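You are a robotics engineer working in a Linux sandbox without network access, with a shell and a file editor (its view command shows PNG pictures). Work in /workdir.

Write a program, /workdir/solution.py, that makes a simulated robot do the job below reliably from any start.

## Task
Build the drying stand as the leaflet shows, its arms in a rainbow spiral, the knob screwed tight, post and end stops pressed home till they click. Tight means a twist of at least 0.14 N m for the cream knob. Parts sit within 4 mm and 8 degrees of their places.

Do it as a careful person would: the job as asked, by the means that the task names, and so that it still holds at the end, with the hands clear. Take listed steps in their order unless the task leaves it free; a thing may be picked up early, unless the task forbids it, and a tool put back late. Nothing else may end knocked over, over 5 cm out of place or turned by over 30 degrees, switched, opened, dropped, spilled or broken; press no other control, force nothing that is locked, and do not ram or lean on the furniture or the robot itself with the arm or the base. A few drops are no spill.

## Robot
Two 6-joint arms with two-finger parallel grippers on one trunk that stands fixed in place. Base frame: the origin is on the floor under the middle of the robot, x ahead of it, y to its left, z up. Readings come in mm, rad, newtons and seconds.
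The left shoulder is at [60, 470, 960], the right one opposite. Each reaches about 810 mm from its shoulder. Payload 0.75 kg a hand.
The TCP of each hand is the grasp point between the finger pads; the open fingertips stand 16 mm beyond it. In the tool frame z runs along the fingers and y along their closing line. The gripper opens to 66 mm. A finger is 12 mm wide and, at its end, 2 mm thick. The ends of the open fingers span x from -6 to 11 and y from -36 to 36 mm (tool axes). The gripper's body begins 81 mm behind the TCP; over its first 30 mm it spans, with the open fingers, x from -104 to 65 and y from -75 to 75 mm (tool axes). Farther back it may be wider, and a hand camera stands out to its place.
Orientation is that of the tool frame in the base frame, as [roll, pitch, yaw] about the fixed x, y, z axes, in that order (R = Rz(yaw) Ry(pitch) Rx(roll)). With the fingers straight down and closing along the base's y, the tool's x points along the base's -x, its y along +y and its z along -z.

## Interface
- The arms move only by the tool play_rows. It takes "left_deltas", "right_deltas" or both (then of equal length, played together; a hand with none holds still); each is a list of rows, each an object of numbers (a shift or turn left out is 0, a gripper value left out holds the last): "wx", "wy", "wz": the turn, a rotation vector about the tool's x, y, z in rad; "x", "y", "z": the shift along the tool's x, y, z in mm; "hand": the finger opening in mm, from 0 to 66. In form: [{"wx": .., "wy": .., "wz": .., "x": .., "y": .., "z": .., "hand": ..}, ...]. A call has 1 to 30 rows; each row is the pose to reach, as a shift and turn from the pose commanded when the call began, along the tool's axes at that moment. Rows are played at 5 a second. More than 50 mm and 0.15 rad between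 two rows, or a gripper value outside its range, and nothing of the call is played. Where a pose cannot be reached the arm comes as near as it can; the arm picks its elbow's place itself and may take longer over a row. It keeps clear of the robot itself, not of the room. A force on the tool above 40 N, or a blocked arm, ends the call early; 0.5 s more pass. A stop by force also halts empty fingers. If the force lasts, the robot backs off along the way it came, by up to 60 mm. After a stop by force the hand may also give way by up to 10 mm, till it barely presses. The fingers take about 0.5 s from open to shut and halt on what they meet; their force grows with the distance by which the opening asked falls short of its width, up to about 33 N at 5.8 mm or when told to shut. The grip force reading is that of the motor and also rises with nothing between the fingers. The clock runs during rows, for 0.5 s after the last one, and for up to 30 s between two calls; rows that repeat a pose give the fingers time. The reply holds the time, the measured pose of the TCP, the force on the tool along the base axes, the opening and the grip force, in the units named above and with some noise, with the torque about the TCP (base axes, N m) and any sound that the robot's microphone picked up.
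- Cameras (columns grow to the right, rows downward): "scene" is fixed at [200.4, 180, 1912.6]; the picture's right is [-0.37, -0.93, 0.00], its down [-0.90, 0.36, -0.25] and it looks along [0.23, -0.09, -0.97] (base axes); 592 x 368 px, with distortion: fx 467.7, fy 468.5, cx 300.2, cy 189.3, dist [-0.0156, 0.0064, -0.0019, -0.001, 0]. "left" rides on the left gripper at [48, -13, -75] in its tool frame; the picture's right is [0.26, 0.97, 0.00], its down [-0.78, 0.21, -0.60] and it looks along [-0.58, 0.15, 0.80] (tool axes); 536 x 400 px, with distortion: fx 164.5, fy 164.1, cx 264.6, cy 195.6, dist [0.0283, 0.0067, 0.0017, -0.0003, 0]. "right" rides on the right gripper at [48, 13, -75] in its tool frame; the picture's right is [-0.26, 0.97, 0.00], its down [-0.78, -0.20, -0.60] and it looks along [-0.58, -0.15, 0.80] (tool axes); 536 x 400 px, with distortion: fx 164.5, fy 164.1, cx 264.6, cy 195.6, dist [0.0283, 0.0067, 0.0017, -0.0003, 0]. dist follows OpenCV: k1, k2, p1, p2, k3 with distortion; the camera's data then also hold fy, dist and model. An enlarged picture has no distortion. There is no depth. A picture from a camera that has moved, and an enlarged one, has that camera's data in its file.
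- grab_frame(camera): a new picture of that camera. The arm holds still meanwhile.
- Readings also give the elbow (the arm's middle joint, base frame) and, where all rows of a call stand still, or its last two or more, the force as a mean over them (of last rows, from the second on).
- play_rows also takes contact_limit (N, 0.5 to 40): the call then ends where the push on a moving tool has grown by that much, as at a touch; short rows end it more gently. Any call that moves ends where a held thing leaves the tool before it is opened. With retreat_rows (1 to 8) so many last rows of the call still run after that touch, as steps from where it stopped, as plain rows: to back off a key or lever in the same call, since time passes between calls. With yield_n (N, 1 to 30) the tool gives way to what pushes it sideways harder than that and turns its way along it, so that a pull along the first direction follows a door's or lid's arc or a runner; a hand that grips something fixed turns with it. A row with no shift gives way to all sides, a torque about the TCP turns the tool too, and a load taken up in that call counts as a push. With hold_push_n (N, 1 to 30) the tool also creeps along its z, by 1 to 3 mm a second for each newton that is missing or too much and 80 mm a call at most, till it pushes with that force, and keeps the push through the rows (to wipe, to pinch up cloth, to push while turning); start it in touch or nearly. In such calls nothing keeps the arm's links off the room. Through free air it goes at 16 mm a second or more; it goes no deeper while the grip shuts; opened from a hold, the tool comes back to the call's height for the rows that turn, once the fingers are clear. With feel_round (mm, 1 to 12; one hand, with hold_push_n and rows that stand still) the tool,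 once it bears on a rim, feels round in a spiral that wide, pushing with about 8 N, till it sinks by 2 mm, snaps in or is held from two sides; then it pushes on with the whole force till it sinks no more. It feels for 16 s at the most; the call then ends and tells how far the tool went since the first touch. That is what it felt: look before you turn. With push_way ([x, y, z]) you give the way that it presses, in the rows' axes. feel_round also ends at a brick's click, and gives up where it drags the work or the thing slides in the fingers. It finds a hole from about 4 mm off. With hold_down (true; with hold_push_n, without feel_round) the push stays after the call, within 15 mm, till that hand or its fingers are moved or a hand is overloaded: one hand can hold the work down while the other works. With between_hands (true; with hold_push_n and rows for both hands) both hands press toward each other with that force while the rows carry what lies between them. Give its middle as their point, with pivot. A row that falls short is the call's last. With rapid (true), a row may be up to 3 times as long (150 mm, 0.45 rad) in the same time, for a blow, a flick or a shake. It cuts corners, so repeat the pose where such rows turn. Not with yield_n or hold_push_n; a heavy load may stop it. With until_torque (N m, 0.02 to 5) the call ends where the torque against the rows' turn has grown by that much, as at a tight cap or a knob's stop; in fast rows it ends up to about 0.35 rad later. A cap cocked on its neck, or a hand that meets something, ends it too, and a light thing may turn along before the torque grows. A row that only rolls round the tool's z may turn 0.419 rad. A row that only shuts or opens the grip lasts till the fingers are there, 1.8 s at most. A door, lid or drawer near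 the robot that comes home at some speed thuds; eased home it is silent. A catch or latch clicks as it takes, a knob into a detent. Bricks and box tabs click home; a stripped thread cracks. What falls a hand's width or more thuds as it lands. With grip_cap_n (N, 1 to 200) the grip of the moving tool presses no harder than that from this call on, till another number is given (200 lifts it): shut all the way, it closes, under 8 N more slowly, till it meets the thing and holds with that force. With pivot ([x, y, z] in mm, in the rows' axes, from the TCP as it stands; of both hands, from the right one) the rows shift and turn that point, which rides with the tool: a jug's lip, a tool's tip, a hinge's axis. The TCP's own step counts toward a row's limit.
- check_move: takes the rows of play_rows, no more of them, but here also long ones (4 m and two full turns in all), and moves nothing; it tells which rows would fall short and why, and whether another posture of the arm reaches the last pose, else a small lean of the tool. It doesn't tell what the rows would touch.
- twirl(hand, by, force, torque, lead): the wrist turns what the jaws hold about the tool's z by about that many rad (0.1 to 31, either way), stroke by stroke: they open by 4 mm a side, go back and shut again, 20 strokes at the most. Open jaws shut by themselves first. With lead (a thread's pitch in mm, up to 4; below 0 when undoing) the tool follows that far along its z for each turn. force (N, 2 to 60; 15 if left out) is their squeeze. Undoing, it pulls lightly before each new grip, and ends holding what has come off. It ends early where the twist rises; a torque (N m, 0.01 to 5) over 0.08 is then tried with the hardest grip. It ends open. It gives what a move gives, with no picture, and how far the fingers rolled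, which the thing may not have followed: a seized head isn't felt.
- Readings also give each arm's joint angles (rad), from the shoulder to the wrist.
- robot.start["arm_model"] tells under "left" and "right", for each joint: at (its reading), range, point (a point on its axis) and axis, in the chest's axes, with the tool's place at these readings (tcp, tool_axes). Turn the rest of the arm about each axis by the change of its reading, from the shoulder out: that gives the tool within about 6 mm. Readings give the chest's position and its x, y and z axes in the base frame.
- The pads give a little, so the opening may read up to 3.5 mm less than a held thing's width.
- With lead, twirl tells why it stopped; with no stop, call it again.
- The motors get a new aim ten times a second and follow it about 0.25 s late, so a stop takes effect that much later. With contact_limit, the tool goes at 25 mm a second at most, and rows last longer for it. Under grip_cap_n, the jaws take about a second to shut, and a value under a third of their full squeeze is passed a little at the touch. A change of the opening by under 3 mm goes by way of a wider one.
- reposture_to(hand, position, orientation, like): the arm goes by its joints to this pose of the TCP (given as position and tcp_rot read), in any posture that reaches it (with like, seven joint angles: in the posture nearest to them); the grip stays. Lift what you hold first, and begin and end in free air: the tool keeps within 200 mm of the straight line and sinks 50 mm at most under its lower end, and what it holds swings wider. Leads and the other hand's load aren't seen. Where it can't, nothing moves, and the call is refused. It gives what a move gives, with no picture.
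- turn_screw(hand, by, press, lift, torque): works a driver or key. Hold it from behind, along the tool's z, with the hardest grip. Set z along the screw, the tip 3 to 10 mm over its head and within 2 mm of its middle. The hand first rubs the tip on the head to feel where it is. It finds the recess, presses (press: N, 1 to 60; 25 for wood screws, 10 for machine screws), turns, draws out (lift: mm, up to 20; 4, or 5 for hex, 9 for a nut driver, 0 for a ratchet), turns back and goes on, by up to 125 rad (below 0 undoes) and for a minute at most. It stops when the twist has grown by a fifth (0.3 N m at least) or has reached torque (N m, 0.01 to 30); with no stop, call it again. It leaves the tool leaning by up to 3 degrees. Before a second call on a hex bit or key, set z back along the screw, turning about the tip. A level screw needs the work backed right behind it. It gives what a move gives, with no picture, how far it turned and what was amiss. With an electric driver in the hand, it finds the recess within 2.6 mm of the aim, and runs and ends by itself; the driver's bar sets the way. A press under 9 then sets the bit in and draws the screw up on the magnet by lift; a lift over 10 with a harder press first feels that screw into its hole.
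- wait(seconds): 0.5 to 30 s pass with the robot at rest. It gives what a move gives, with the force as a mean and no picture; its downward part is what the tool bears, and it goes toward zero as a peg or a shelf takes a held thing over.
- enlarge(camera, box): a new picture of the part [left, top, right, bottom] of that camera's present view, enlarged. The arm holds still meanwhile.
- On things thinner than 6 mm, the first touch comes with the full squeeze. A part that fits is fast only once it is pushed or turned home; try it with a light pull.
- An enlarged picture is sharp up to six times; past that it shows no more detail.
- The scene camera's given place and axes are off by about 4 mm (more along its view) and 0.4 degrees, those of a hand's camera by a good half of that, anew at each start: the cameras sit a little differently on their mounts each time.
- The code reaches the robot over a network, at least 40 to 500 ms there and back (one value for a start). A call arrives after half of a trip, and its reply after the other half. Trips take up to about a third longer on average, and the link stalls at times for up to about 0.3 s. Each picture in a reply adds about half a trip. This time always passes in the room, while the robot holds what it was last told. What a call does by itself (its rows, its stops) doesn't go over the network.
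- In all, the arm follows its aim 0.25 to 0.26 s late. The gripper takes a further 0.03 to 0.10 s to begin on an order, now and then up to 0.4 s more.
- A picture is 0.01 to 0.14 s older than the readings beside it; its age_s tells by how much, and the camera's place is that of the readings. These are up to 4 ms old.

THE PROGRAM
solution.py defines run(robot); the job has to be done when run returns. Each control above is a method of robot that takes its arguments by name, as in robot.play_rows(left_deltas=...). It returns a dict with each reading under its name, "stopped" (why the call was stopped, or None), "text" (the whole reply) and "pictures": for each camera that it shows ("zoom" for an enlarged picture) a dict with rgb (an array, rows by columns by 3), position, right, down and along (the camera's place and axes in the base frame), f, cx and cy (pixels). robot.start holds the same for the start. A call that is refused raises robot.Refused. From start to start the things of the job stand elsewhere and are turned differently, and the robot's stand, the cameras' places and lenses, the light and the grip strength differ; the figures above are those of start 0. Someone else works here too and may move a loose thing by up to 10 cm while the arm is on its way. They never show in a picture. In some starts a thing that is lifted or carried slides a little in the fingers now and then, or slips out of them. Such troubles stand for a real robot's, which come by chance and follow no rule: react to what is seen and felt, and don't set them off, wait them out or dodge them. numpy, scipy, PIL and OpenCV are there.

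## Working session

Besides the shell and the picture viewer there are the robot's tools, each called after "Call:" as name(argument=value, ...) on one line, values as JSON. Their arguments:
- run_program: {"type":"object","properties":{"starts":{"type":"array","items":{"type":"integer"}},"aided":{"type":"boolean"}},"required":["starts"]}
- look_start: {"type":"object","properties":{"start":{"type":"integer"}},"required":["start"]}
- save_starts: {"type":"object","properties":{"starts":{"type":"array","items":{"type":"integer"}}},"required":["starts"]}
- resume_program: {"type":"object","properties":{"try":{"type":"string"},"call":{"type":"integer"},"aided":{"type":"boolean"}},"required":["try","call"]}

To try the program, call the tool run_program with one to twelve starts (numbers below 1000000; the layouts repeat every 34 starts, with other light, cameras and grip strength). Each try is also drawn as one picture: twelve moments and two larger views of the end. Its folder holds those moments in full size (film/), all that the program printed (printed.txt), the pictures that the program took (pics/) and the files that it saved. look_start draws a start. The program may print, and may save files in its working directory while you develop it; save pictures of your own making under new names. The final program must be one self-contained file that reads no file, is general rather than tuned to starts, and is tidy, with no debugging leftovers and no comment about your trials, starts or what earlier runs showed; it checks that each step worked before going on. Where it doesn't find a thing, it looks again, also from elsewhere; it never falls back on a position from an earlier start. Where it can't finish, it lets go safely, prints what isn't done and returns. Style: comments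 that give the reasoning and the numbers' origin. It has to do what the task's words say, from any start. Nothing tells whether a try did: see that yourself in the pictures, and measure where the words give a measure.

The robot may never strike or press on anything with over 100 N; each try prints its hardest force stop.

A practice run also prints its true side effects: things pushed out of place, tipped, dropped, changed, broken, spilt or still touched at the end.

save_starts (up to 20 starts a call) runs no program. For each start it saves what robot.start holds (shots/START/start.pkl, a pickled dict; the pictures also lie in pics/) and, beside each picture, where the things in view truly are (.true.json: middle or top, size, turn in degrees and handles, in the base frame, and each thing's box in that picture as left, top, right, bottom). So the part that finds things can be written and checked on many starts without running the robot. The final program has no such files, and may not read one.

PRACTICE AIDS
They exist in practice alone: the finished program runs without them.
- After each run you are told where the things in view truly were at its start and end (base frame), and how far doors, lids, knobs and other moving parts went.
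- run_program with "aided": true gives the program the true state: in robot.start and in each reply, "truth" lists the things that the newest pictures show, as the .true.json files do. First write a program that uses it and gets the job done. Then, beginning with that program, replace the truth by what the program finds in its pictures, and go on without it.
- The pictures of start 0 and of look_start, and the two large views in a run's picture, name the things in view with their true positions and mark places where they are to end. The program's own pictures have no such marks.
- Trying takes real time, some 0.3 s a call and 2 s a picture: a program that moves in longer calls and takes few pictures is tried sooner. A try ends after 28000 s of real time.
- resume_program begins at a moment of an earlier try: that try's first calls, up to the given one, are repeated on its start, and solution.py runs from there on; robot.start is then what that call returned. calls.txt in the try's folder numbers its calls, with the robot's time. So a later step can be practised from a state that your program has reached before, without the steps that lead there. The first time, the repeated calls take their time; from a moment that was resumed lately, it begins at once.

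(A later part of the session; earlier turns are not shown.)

```bash
cd /workdir; ls; wc -l src/*.py; cat src/a_geometry.py src/b_arm.py
```

```text
dev
kk
kl
ks
mont.py
pics
runs
shots
solution.py
src
start0
    80 src/a_geometry.py
   185 src/b_arm.py
   208 src/c_shapes.py
   161 src/d_views.py
    11 src/devlog.py
   158 src/e_finding.py
   221 src/f_world.py
   218 src/g_planning.py
   244 src/h_hand.py
   282 src/i_job.py
   433 src/j_stand.py
  2201 total
import contextlib
import functools
import itertools
import re

import cv2
import numpy as np
from scipy.optimize import linear_sum_assignment
from scipy.spatial import ConvexHull
from scipy.spatial.distance import cdist
from scipy.spatial.transform import Rotation

DEG = np.pi / 180
UP = np.array([0.0, 0.0, 1.0])

from devlog import note  # dev


class Trouble(Exception):
    """A step did not work out; the caller looks again and tries anew."""


# ------------------------------------------------------------------ poses
# A pose is a 4 x 4 matrix (mm). These helpers also take stacks of poses.

def turn(axis, angle):
    """The pose that turns about x (0), y (1) or z (2)."""
    angle = np.asarray(angle, float)
    pose = np.tile(np.eye(4), angle.shape + (1, 1))
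    i, j = (axis + 1) % 3, (axis + 2) % 3
    pose[..., i, i] = pose[..., j, j] = np.cos(angle)
    pose[..., j, i] = np.sin(angle)
    pose[..., i, j] = -np.sin(angle)
    return pose


def shift(x=0.0, y=0.0, z=0.0):
    pose = np.tile(np.eye(4), np.broadcast(x, y, z).shape + (1, 1))
    pose[..., 0, 3], pose[..., 1, 3], pose[..., 2, 3] = x, y, z
    return pose


def inv(pose):
    back = np.swapaxes(pose, -1, -2).copy()
    back[..., 3, :3] = 0
    back[..., :3, 3] = -(back[..., :3, :3] @ pose[..., :3, 3:])[..., 0]
    return back


def carry(pose, points):
    """Points given in the pose's own frame, in the outer frame."""
    return np.atleast_2d(points) @ np.swapaxes(pose[..., :3, :3], -1, -2) + pose[..., None, :3, 3]


def twist(six):
    """The pose for a shift and a rotation vector."""
    pose = shift(*six[:3])
    pose[:3, :3] = cv2.Rodrigues(np.array(six[3:], float))[0]
    return pose


def untwist(pose):
    return np.concatenate([pose[..., :3, 3], Rotation.from_matrix(pose[..., :3, :3]).as_rotvec()], -1)


def heading(pose):
    return np.arctan2(pose[1, 0], pose[0, 0])


def lean(pose):
    return np.arccos(np.clip(pose[2, 2], -1, 1))


def wrap(angle, period=2 * np.pi):
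    return (angle + period / 2) % period - period / 2


def pointing(bearing, tilt, roll=0.0):
    """Fingers down, then swung by tilt towards the bearing. With no roll, the camera is behind them."""
    return turn(2, bearing) @ turn(1, np.pi - np.asarray(tilt)) @ turn(2, roll)
from a_geometry import *

# -------------------------------------------------------------------- arms
# Link lengths and joint ranges are those of robot.start["arm_model"]. The left arm counts
# three of its joints the other way round; here both are counted like the right one.
SHOULDER = {"left": np.array([60.0, 470.0, 960.0]), "right": np.array([60.0, -470.0, 960.0])}
SENSE = {"left": np.array([-1, 1, 1, -1, 1, -1]), "right": np.ones(6)}
UPPER_ARM, FOREARM, HAND_LENGTH = np.array([60.0, 300.0]), 300.0, 199.8
# Kept some degrees inside the ranges. The wrist stays bent: straight, it has no sideways motion.
LOWEST = np.array([-100, -70, 22, -165, 16, -165]) * DEG
HIGHEST = np.array([100, 69, 165, 165, 120, 165]) * DEG
# A joint rests behind its aim by its friction, and below it by its sag for each 300 mm of
# lever that the hand's weight has on it (rad; the aim less the reading, moving either way).
FRICTION = np.array([4.0, 9.5, 7.0, 2.0, 2.0, 4.5]) / 1000
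SAG = np.array([0.0, 11.5, 9.0, 0.0, 0.0, 0.0]) / 1000
# The motors' torque for each radian of lag (N mm), from the force readings beside that lag.
STIFFNESS = np.array([70, 200, 230, 88, 122, 21]) * 1000.0
# Spread of what the readings miss: joint zeros, the base's place and tilt, the camera's
# mount, and the links' bending under the hand's weight.
ERROR_SPREAD = np.r_[[0.03] * 6, [2.0] * 3, [0.012] * 2, [2.5] * 3, [0.004] * 3, [0.006] * 4]


def links(q):
    """The frames of the six joints and of the TCP, seen from the shoulder."""
    q = np.moveaxis(q, -1, 0)
    frames = [turn(2, q[0])]
    for step in (turn(1, q[1]), shift(UPPER_ARM[0], 0, UPPER_ARM[1]) @ turn(1, q[2] - np.pi / 2),
                 shift(FOREARM) @ turn(0, q[3]), turn(1, q[4]), turn(0, q[5]),
                 shift(HAND_LENGTH) @ turn(1, np.pi / 2)):
        frames.append(frames[-1] @ step)
    return frames


def jacobian(q, point):
    """How a point of the tool moves (rows 0 to 2) and the tool turns (3 to 5) with each joint."""
    frames = links(q)
    place = carry(frames[6], point)[..., 0, :]
    axes = np.stack([f[..., :3, i] for f, i in zip(frames, (2, 1, 1, 0, 1, 0))], -1)
    arms = np.stack([place - f[..., :3, 3] for f in frames[:6]], -1)
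    return np.concatenate([np.cross(axes, arms, axis=-2), axes], -2)


def levers(q):
    """The lever of the hand's weight on each joint, in units of 300 mm."""
    return jacobian(q, [-12.0, 0.0, -130.0])[..., 2, :] / 300


def joints_for(pose, branch=1):
    """Joint angles for poses seen from the shoulder; NaN where they are out of reach."""
    wrist = pose[..., :3, 3] - HAND_LENGTH * pose[..., :3, 2]
    far, upper = np.linalg.norm(wrist, axis=-1), np.linalg.norm(UPPER_ARM)
    crank = np.arctan2(*UPPER_ARM)
    with np.errstate(invalid="ignore"):
        at_shoulder = np.arccos((upper ** 2 + far ** 2 - FOREARM ** 2) / (2 * upper * far))
        at_elbow = np.arccos((upper ** 2 + FOREARM ** 2 - far ** 2) / (2 * upper * FOREARM))
    q0 = np.arctan2(wrist[..., 1], wrist[..., 0])
    q1 = np.arctan2(np.hypot(wrist[..., 0], wrist[..., 1]), wrist[..., 2]) - at_shoulder - crank
    q2 = np.pi - at_elbow + crank
    m = inv(turn(2, q0) @ turn(1, q1 + q2 - np.pi / 2)) @ pose @ turn(1, -np.pi / 2)
    return np.stack([q0, q1, q2, np.arctan2(branch * m[..., 1, 0], -branch * m[..., 2, 0]),
                     branch * np.arccos(np.clip(m[..., 0, 0], -1, 1)),
                     np.arctan2(branch * m[..., 0, 1], branch * m[..., 0, 2])], -1)


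def between(a, b, pace=1.0):
    """Joint angles from a to b, in rows within the 50 mm and 0.15 rad that a row may have."""
    poses = links(np.linspace(a, b, 11))[6]
    steps = untwist(inv(poses[:-1]) @ poses[1:])
    rows = 10 * (np.linalg.norm(steps.reshape(-1, 2, 3), axis=2) / [47, 0.14]).max()
    count = max(int(np.ceil(rows / pace)), 1)
    return a + np.arange(1, count + 1)[:, None] / count * (b - a)


class Arm:
    """One arm: its readings, what they miss (errors), and moves that allow for its soft joints."""

    def __init__(self, robot, side):
        self.robot, self.side = robot, side
        self.errors = np.zeros(len(ERROR_SPREAD))
        self.bias, self.sounds, self.shut = np.zeros(6), [], False
        self.read(robot.start)
        self.aim = self.q.copy()
        self.mount = inv(self.as_read) @ camera_pose(robot.start["pictures"][side])

    def read(self, reply):
        side = self.side
        self.as_read = shift(*reply[side + "_position"])
        self.as_read[:3, :3] = Rotation.from_euler("xyz", reply[side + "_tcp_rot"]).as_matrix()
        # The pose is given more finely than the joint angles are.
        rough = np.delete(reply[side + "_joint angles"], 2) * SENSE[side]
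        fine = joints_for(shift(*-SHOULDER[side]) @ self.as_read, 1 if rough[4] > 0 else -1)
        self.q = fine if np.all(np.abs(fine - rough) < 0.02) else rough
        self.opening = reply[side + "_opening"]
        self.force = np.array(reply.get(side + "_mean force", reply[side + "_force"]))
        self.moment = np.array(reply[side + "_moment"])
        self.listen(reply)

    def listen(self, reply):
        """Keep what the microphone picked up: a fit snaps as it takes, and pops as it comes apart."""
        for line in re.findall(r"^heard.*", reply.get("text", ""), re.MULTILINE):
            self.sounds += re.findall(r"snap|pop", line.replace("click", "snap"))

    def base(self, errors):
        return shift(*SHOULDER[self.side]) @ twist(np.r_[errors[6:11], 0])

    def tool(self, q=None, errors=None):
        """Where the tool truly is at these readings."""
        q = self.q if q is None else q
        errors = self.errors if errors is None else errors
        return self.base(errors) @ links(q + errors[:6] + np.r_[0, errors[17:], 0] * levers(q))[6]

    def lens(self, errors=None):
        """The camera in the tool's frame."""
        return twist((self.errors if errors is None else errors)[11:17]) @ self.mount

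    def solve(self, pose):
        """The readings at which the tool truly has this pose; NaN where it can't."""
        q = joints_for(inv(self.base(self.errors)) @ pose) - self.errors[:6]
        q = q - np.r_[0, self.errors[17:], 0] * levers(q)
        return np.where(((q >= LOWEST) & (q <= HIGHEST)).all(-1, keepdims=True), q, np.nan)

    def rest(self, q):
        """The aim about which the joints rest at q."""
        return q + SAG * levers(q) + self.bias

    def lag(self, q, force, point):
        """How far the aim must lead for this point of the tool to press with this force."""
        return np.asarray(force, float) @ jacobian(q, point)[..., :3, :] / STIFFNESS

    def rows(self, aims, opening=None):
        steps = inv(links(self.aim)[6]) @ links(np.atleast_2d(aims))[6]
        rows = [dict(zip(("x", "y", "z", "wx", "wy", "wz"), step)) for step in untwist(steps).tolist()]
        if opening is not None:
            rows[0]["hand"], self.shut = float(opening), opening == 0
        return rows

    def play(self, aims, opening=None, **options):
        """Give the motors these aims, one a row. Returns why the rows were stopped, or None."""
        aims = np.concatenate([between(a, b) for a, b in itertools.pairwise([self.aim, *np.atleast_2d(aims)])])
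        for first in range(0, len(aims), 30):
            part = aims[first:first + 30]
            reply = self.robot.play_rows(**{self.side + "_deltas": self.rows(part, opening)}, **options)
            if self.played(reply, part[-1]):
                return reply["stopped"] or "the arm fell short"
        return None

    def follow(self, path, opening=None, **options):
        """Bring the readings along this path: each joint's aim leads it by its friction."""
        lead, aims = np.zeros(6), []
        for a, b in itertools.pairwise([self.q, *path]):
            lead = np.clip(lead + (b - a) / 0.002, -1, 1)
            aims.append(self.rest(b) + lead * FRICTION)
        return self.play(aims + aims[-1:], opening, **options)

    def roll(self, angle, step=0.4, dwell=1, **options):
        """Turn the last joint alone; such rows may be up to 0.419 rad long."""
        count = int(abs(angle) / step) + 1
        rows = [{"wz": angle * min(k + 1, count) / count} for k in range(count + dwell)]
        reply = self.robot.play_rows(**{self.side + "_deltas": rows}, **options)
        return self.played(reply, self.aim + [0, 0, 0, 0, 0, angle])

    def played(self, reply, aim):
        """Take in a reply. Where the rows were cut short, the motors' torque tells what their aim is now."""
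        self.read(reply)
        cut = bool(reply["stopped"]) or np.abs(self.q - aim)[:3].max() > 0.3
        torques = np.r_[self.force, 1000 * self.moment] @ jacobian(self.q, np.zeros(3))
        self.aim = self.rest(self.q) - torques / STIFFNESS if cut else aim.copy()
        return cut

    def reposture(self, q):
        """A move to a pose given outright, after which the aim is known again."""
        pose = shift(*SHOULDER[self.side]) @ links(q)[6]
        reply = self.robot.reposture_to(
            hand=self.side, position=pose[:3, 3].tolist(),
            orientation=Rotation.from_matrix(pose[:3, :3]).as_euler("xyz").tolist(),
            like=np.insert(q * SENSE[self.side], 2, 0).tolist())
        self.bias[:] = 0
        self.played(reply, q)


def camera_pose(picture):
    pose = shift(*picture["position"])
    u, _, v = np.linalg.svd(np.c_[picture["right"], picture["down"], picture["along"]])
    pose[:3, :3] = u @ v
    return pose
```

```bash
cd /workdir; cat src/g_planning.py
```

```text
from f_world import *

# ---------------------------------------------------------------- planning


def box_points(low, high, step=12):
    axes = [np.linspace(a, b, int(np.ceil((b - a) / step)) + 1) for a, b in zip(low, high)]
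    points = np.stack(np.meshgrid(*axes), -1).reshape(-1, 3)
    return points[((points == low) | (points == high)).any(1)]


@functools.cache
def hand_points(side, opening):
    """Points all over a hand, in the tool's frame, and the room that each is to have (mm)."""
    heights = np.linspace(FINGER[-1, 0], FINGER[0, 0] - 1.5, 18)
    finger = finger_points(np.array([np.interp(heights, FINGER[::-1, 0], c) for c in FINGER[::-1].T]).T, opening)
    points = np.concatenate([
        finger, finger * [1, -1, 1],
        box_points((-20, -75, -103), (27, 75, -70)),  # rail
        box_points((-104, -25, -133), (-45, 25, -88)),  # the big camera
        box_points((41, 4, -96), (62, 22, -74)) * [1, 1 if side == "right" else -1, 1],  # the small one
        box_points((-40, -30, -220), (30, 30, -103), 20)])  # motor and wrist
    return points, np.interp(points[:, 2], [-70, 10], [6, 0])


def pinch(height, depth, tilt):
    """Fingers on an upright thing: depth mm from their tips they pass its axis at about this
    height, but their lower corner stays 2 mm over its underside."""
    aside = np.clip(tilt / (20 * DEG), -1, 1) * (depth < 7) * 4
    height = max(height, 2 + depth * np.cos(tilt) + (8 - abs(aside)) * abs(np.sin(tilt)))
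    return shift(z=height) @ pointing(0, tilt) @ shift(-aside, 0, depth - 16)


def grasps(places, holds, tilts, liked):
    """All tool poses in a part's frame for these places, holds (height, depth) and tilts, and how much
    each is disliked. A second hold is a shallow one, for a part that is hard to get at."""
    tilts = np.array(tilts) * DEG
    poses = np.array(places)[:, None] @ np.array([pinch(*hold, tilt) for hold in holds for tilt in tilts])
    dislike = np.add.outer(2.0 * np.arange(len(holds)), ((tilts - liked * DEG) / (35 * DEG)) ** 2)
    return poses.reshape(-1, 4, 4), np.tile(dislike.ravel(), len(places))


AROUND = turn(2, np.arange(0, 360, 15) * DEG)
SIXTHS, HALVES = AROUND[::4], AROUND[::12]
SMALL_TILTS, BIG_TILTS = range(-50, 55, 5), [t for t in range(-90, 95, 5) if abs(t) >= 40]
# The width between the fingers, and the grasps. A positive tilt has the camera underneath.
WIDTHS = {"foot": 34, "post": 14, "dish": 3, "sleeve": 26, "arm": 8, "collar": 30, "knob": 33, "stop": 19}
GRASPS = {
    "foot": grasps(AROUND, [(29, 12)], SMALL_TILTS, 10),
    "post": grasps(AROUND[::2], [(68, 10), (68, 3)], BIG_TILTS, 60),
    "dish": grasps([t @ shift(y=y) for t in AROUND for y in (-55, 55)], [(11, 6)], SMALL_TILTS, 20),
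    "sleeve": grasps(AROUND, [(42, 12), (51, 5)], range(-90, 95, 5), 40),
    "arm": grasps([shift(x) @ t for x in (42, 50, 58) for t in HALVES], [(7, 5)], SMALL_TILTS, -10),
    "collar": grasps(AROUND, [(5, 3)], SMALL_TILTS, 0),
    "knob": grasps(AROUND, [(14, 11), (15, 4)], SMALL_TILTS, 0),
    "stop": grasps(AROUND, [(11, 8), (12, 4)], SMALL_TILTS, 0),
}
# At the stand, the knob is turned by the wrist's roll, and the camera has to see under a stop.
SEATING = {**GRASPS, "sleeve": grasps(AROUND, [(42, 12)], range(-90, 95, 5), 40),
           "knob": grasps(AROUND, [(14, 11)], [0], 0), "stop": grasps(AROUND, [(11, 8)], range(0, 45, 5), 15)}
STAND_OFF = 65  # mm from which a part is looked at before the fingers go round it
LIFT = 45
SIGHT = np.array([-0.17, 0, 0.985])  # from the camera, well clear of the fingertips


class Planner(Arm):
    """An arm that knows the room it needs."""

    def __init__(self, robot, side, world):
        super().__init__(robot, side)
        self.world = world
        self.load, self.grip = None, None  # the part that is held, and its pose in the tool's frame

    def room(self, q, opening, things, load=()):
        """For each set of readings, the least room (mm) that hand, forearm and load have to spare."""
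        q = np.atleast_2d(q)
        points, needs = hand_points(self.side, round(opening))
        points, needs = np.r_[points, np.reshape(load, (-1, 3))], np.r_[needs, np.zeros(len(load)), [45] * 8]
        elbow, wrist = (SHOULDER[self.side] + frame[:, None, :3, 3] for frame in links(q)[2:4])
        points = np.concatenate([carry(self.tool(q), points),
                                 elbow + np.linspace(0, 1, 8)[:, None] * (wrist - elbow)], 1)
        spare = points[..., 2] - self.world.floor(points[..., 0], points[..., 1]) - needs
        least = np.minimum(spare.min(1), 40)
        for shape, pose in [(self.world.scenery, self.world.mat), *things]:
            near = shape.distance(carry(inv(pose), points[:, ::25].reshape(-1, 3))).reshape(len(q), -1).min(1) < 100
            if near.any():
                least[near] = np.minimum(least[near], (shape.distance(carry(inv(pose), points[near])) - needs).min(1))
        return least

    def outline(self):
        """Points of the load, in the tool's frame."""
        return carry(self.grip, self.load.shape.edges[::12, :3]) if self.load else ()

    def strain(self, q):
        """How awkward postures are: near a joint's end, stretched out, or with the wrist straight."""
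        soft = np.array([20, 18, 25, 60, 20, 30]) * DEG
        nearness = np.maximum(1 - np.minimum(q - LOWEST, HIGHEST - q) / soft, 0)
        return np.nan_to_num((nearness ** 2).sum(-1) * 3 + 0.1 * q[..., 5] ** 2, nan=np.inf)

    def raised(self, pose, height):
        """The pose lifted, and drawn in a little, as the reach shrinks with the height."""
        inwards = SHOULDER[self.side][:2] - pose[..., :2, 3]
        inwards *= 0.2 * height / np.linalg.norm(inwards, axis=-1, keepdims=True)
        return shift(inwards[..., 0], inwards[..., 1], height) @ pose

    def taking(self, poses):
        """Readings (on the last axis but one) for taking hold at these tool poses: before, there, after."""
        return self.solve(np.stack([poses @ shift(z=-STAND_OFF), poses, self.raised(poses, LIFT)], -3))

    def giving(self, poses, rise):
        """The same for coming down by rise mm to these tool poses and backing away."""
        return self.solve(np.stack([shift(z=rise) @ poses, poses, poses @ shift(z=-40)], -3))

    def spare(self, q, part, things):
        """The room along the way through these readings, with the fingers open for the part."""
        return self.room(np.concatenate([np.linspace(q[0], q[1], 5), np.linspace(q[1], q[2], 3)[1:]]),
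                         WIDTHS[part.kind] + 16, things).min()

    def plan(self, part, goals, rise, start=None, cost=0.0, more=(), seating=True):
        """The best way to bring the part to one of the goals, from start or as it is held.
        Returns (cost, grasp, goal), or None."""
        held = start is None and self.load is part
        start = part.pose if start is None else start
        holds, dislike = (inv(self.grip)[None], np.zeros(1)) if held else (SEATING if seating else GRASPS)[part.kind]
        things = [*self.world.others(part), *more]
        taking = self.taking(start @ holds)
        costs = dislike + (0 if held else self.strain(taking).max(-1))
        able = np.nonzero(np.isfinite(costs))[0]
        giving = np.concatenate([self.giving(some[:, None] @ holds[able], rise)
                                 for some in np.array_split(np.array(goals), len(goals) // 16 + 1)])
        costs = costs[able] + np.reshape(cost, (-1, 1)) + np.array([self.strain(q).max(-1) for q in giving])
        known = {}

        def tightness(q, pose):
            key = tuple(np.round(q[1], 3))
            if key not in known:
                spare = min(self.spare(q, part, things), self.clear_of(part, pose, q[1]))
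                known[key] = np.inf if spare < -1 else max(2 - spare, 0) / 2
            return known[key]

        best = None
        for g, k in zip(*np.unravel_index(np.argsort(costs, axis=None), costs.shape)):
            total = costs[g, k]
            if total >= (best[0] if best else np.inf):
                break
            total += 0 if held else tightness(taking[able[k]], start)
            total += tightness(giving[g, k], goals[g]) if total < np.inf else 0
            if total < (best[0] if best else np.inf):
                best = total, holds[able[k]], goals[g]
        return best

    def ease(self, part, starts, goals, rise):
        """The least strain with which the part could be brought to a goal from each start, room aside."""
        holds, dislike = SEATING[part.kind]
        costs = dislike + self.strain(self.giving(goals[:, None] @ holds, rise)).max(-1).min(0)
        able = np.argsort(costs)[:len(costs) // 2]
        near = np.linalg.norm(starts[:, :2, 3] - SHOULDER[self.side][:2], axis=1) < 760
        ease = np.full(len(starts), np.inf)
        for some in np.array_split(np.nonzero(near)[0], 20):
            ease[some] = (costs[able] + self.strain(self.solve(starts[some, None] @ holds[able]))).min(1)
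        return ease

    def clear_of(self, part, pose, q):
        """The room between a part and the hand that holds it, the fingers apart."""
        points, needs = hand_points(self.side, WIDTHS[part.kind])
        body = points[:, 2] < -69
        return (part.shape.distance(carry(inv(pose) @ self.tool(q), points[body])) - needs[body]).min()

    def vantages(self, point, distance, count):
        """Up to so many readings at which the camera sees the point past the fingers, from unlike sides."""
        turns = pointing(np.arange(0, 360, 20)[:, None] * DEG, np.arange(-30, 61, 15) * DEG).reshape(-1, 4, 4)
        q = self.solve(shift(*point) @ turns @ shift(*-self.mount[:3, 3] - distance * SIGHT))
        sights, things, chosen = turns[:, :3, :3] @ SIGHT, self.world.others(), []
        costs = self.strain(q) + 0.3 * np.nan_to_num(np.abs(q - self.q).sum(1)) + 4 * (1 + sights[:, 2])
        while len(chosen) < count and np.isfinite(costs.min()):
            k = costs.argmin()
            costs[k] = np.inf
            if self.room(q[k], self.opening, things, self.outline())[0] > 15:
                chosen.append(q[k])
                costs += 4 * np.exp(-np.sum((sights - sights[k]) ** 2, 1) / 0.15) + turns[:, :3, 0] @ turns[k, :3, 0]
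        return chosen

    def route(self, goal, opening):
        """Readings to pass on the way to the goal: straight if there is room, else over the top."""
        things = self.world.others()
        load = self.outline()

        def spare(a, b):
            path = np.r_[[a], between(a, b, 0.3)]
            return path, self.room(path, opening, things, load)

        def ways_out(q):
            """Postures higher up that are reached from q without coming closer to anything."""
            tool, ways = self.tool(q), [[]]
            for back, height in ((0, 50), (0, 110), (60, 0), (60, 80), (0, 180), (60, 170), (0, 260)):
                for way in ([self.solve(self.raised(tool @ shift(z=-back), height))], [q - [0, height / 500, 0, 0, 0, 0]]):
                    if np.all(way[0] >= LOWEST):
                        room = spare(q, way[0])[1]
                        if room.min() >= min(room[0] - 1.5, 15):
                            ways.append(way)
                            break
            return ways

        best = (-np.inf, [])
        for hard in (False, True):
            ways = itertools.product(ways_out(self.q), ways_out(goal)) if hard else [([], [])]
            for out, back in sorted(ways, key=lambda w: np.abs(np.diff([self.q, *w[0], *w[1], goal], axis=0)).sum()):
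                path, room = spare((out or [self.q])[0], (back or [goal])[0])
                # The arm trails its aim, so the room has to grow with the distance from both ends.
                places = carry(self.tool(path), [(0, 0, 0), (-100, 0, -100)])
                ends = [np.linalg.norm(places - places[k], axis=2).max(1) for k in (0, -1)]
                wanted = np.minimum(22, np.minimum(room[0] + 0.1 * ends[0], room[-1] + 0.1 * ends[1]) - 1.5)
                if np.all(room >= wanted):
                    return out + back + [goal]
                best = max(best, (room.min(), out + back + [goal]), key=lambda b: b[0])
        if best[0] < 3:
            raise Trouble("no free way for the hand")
        return best[1]
```

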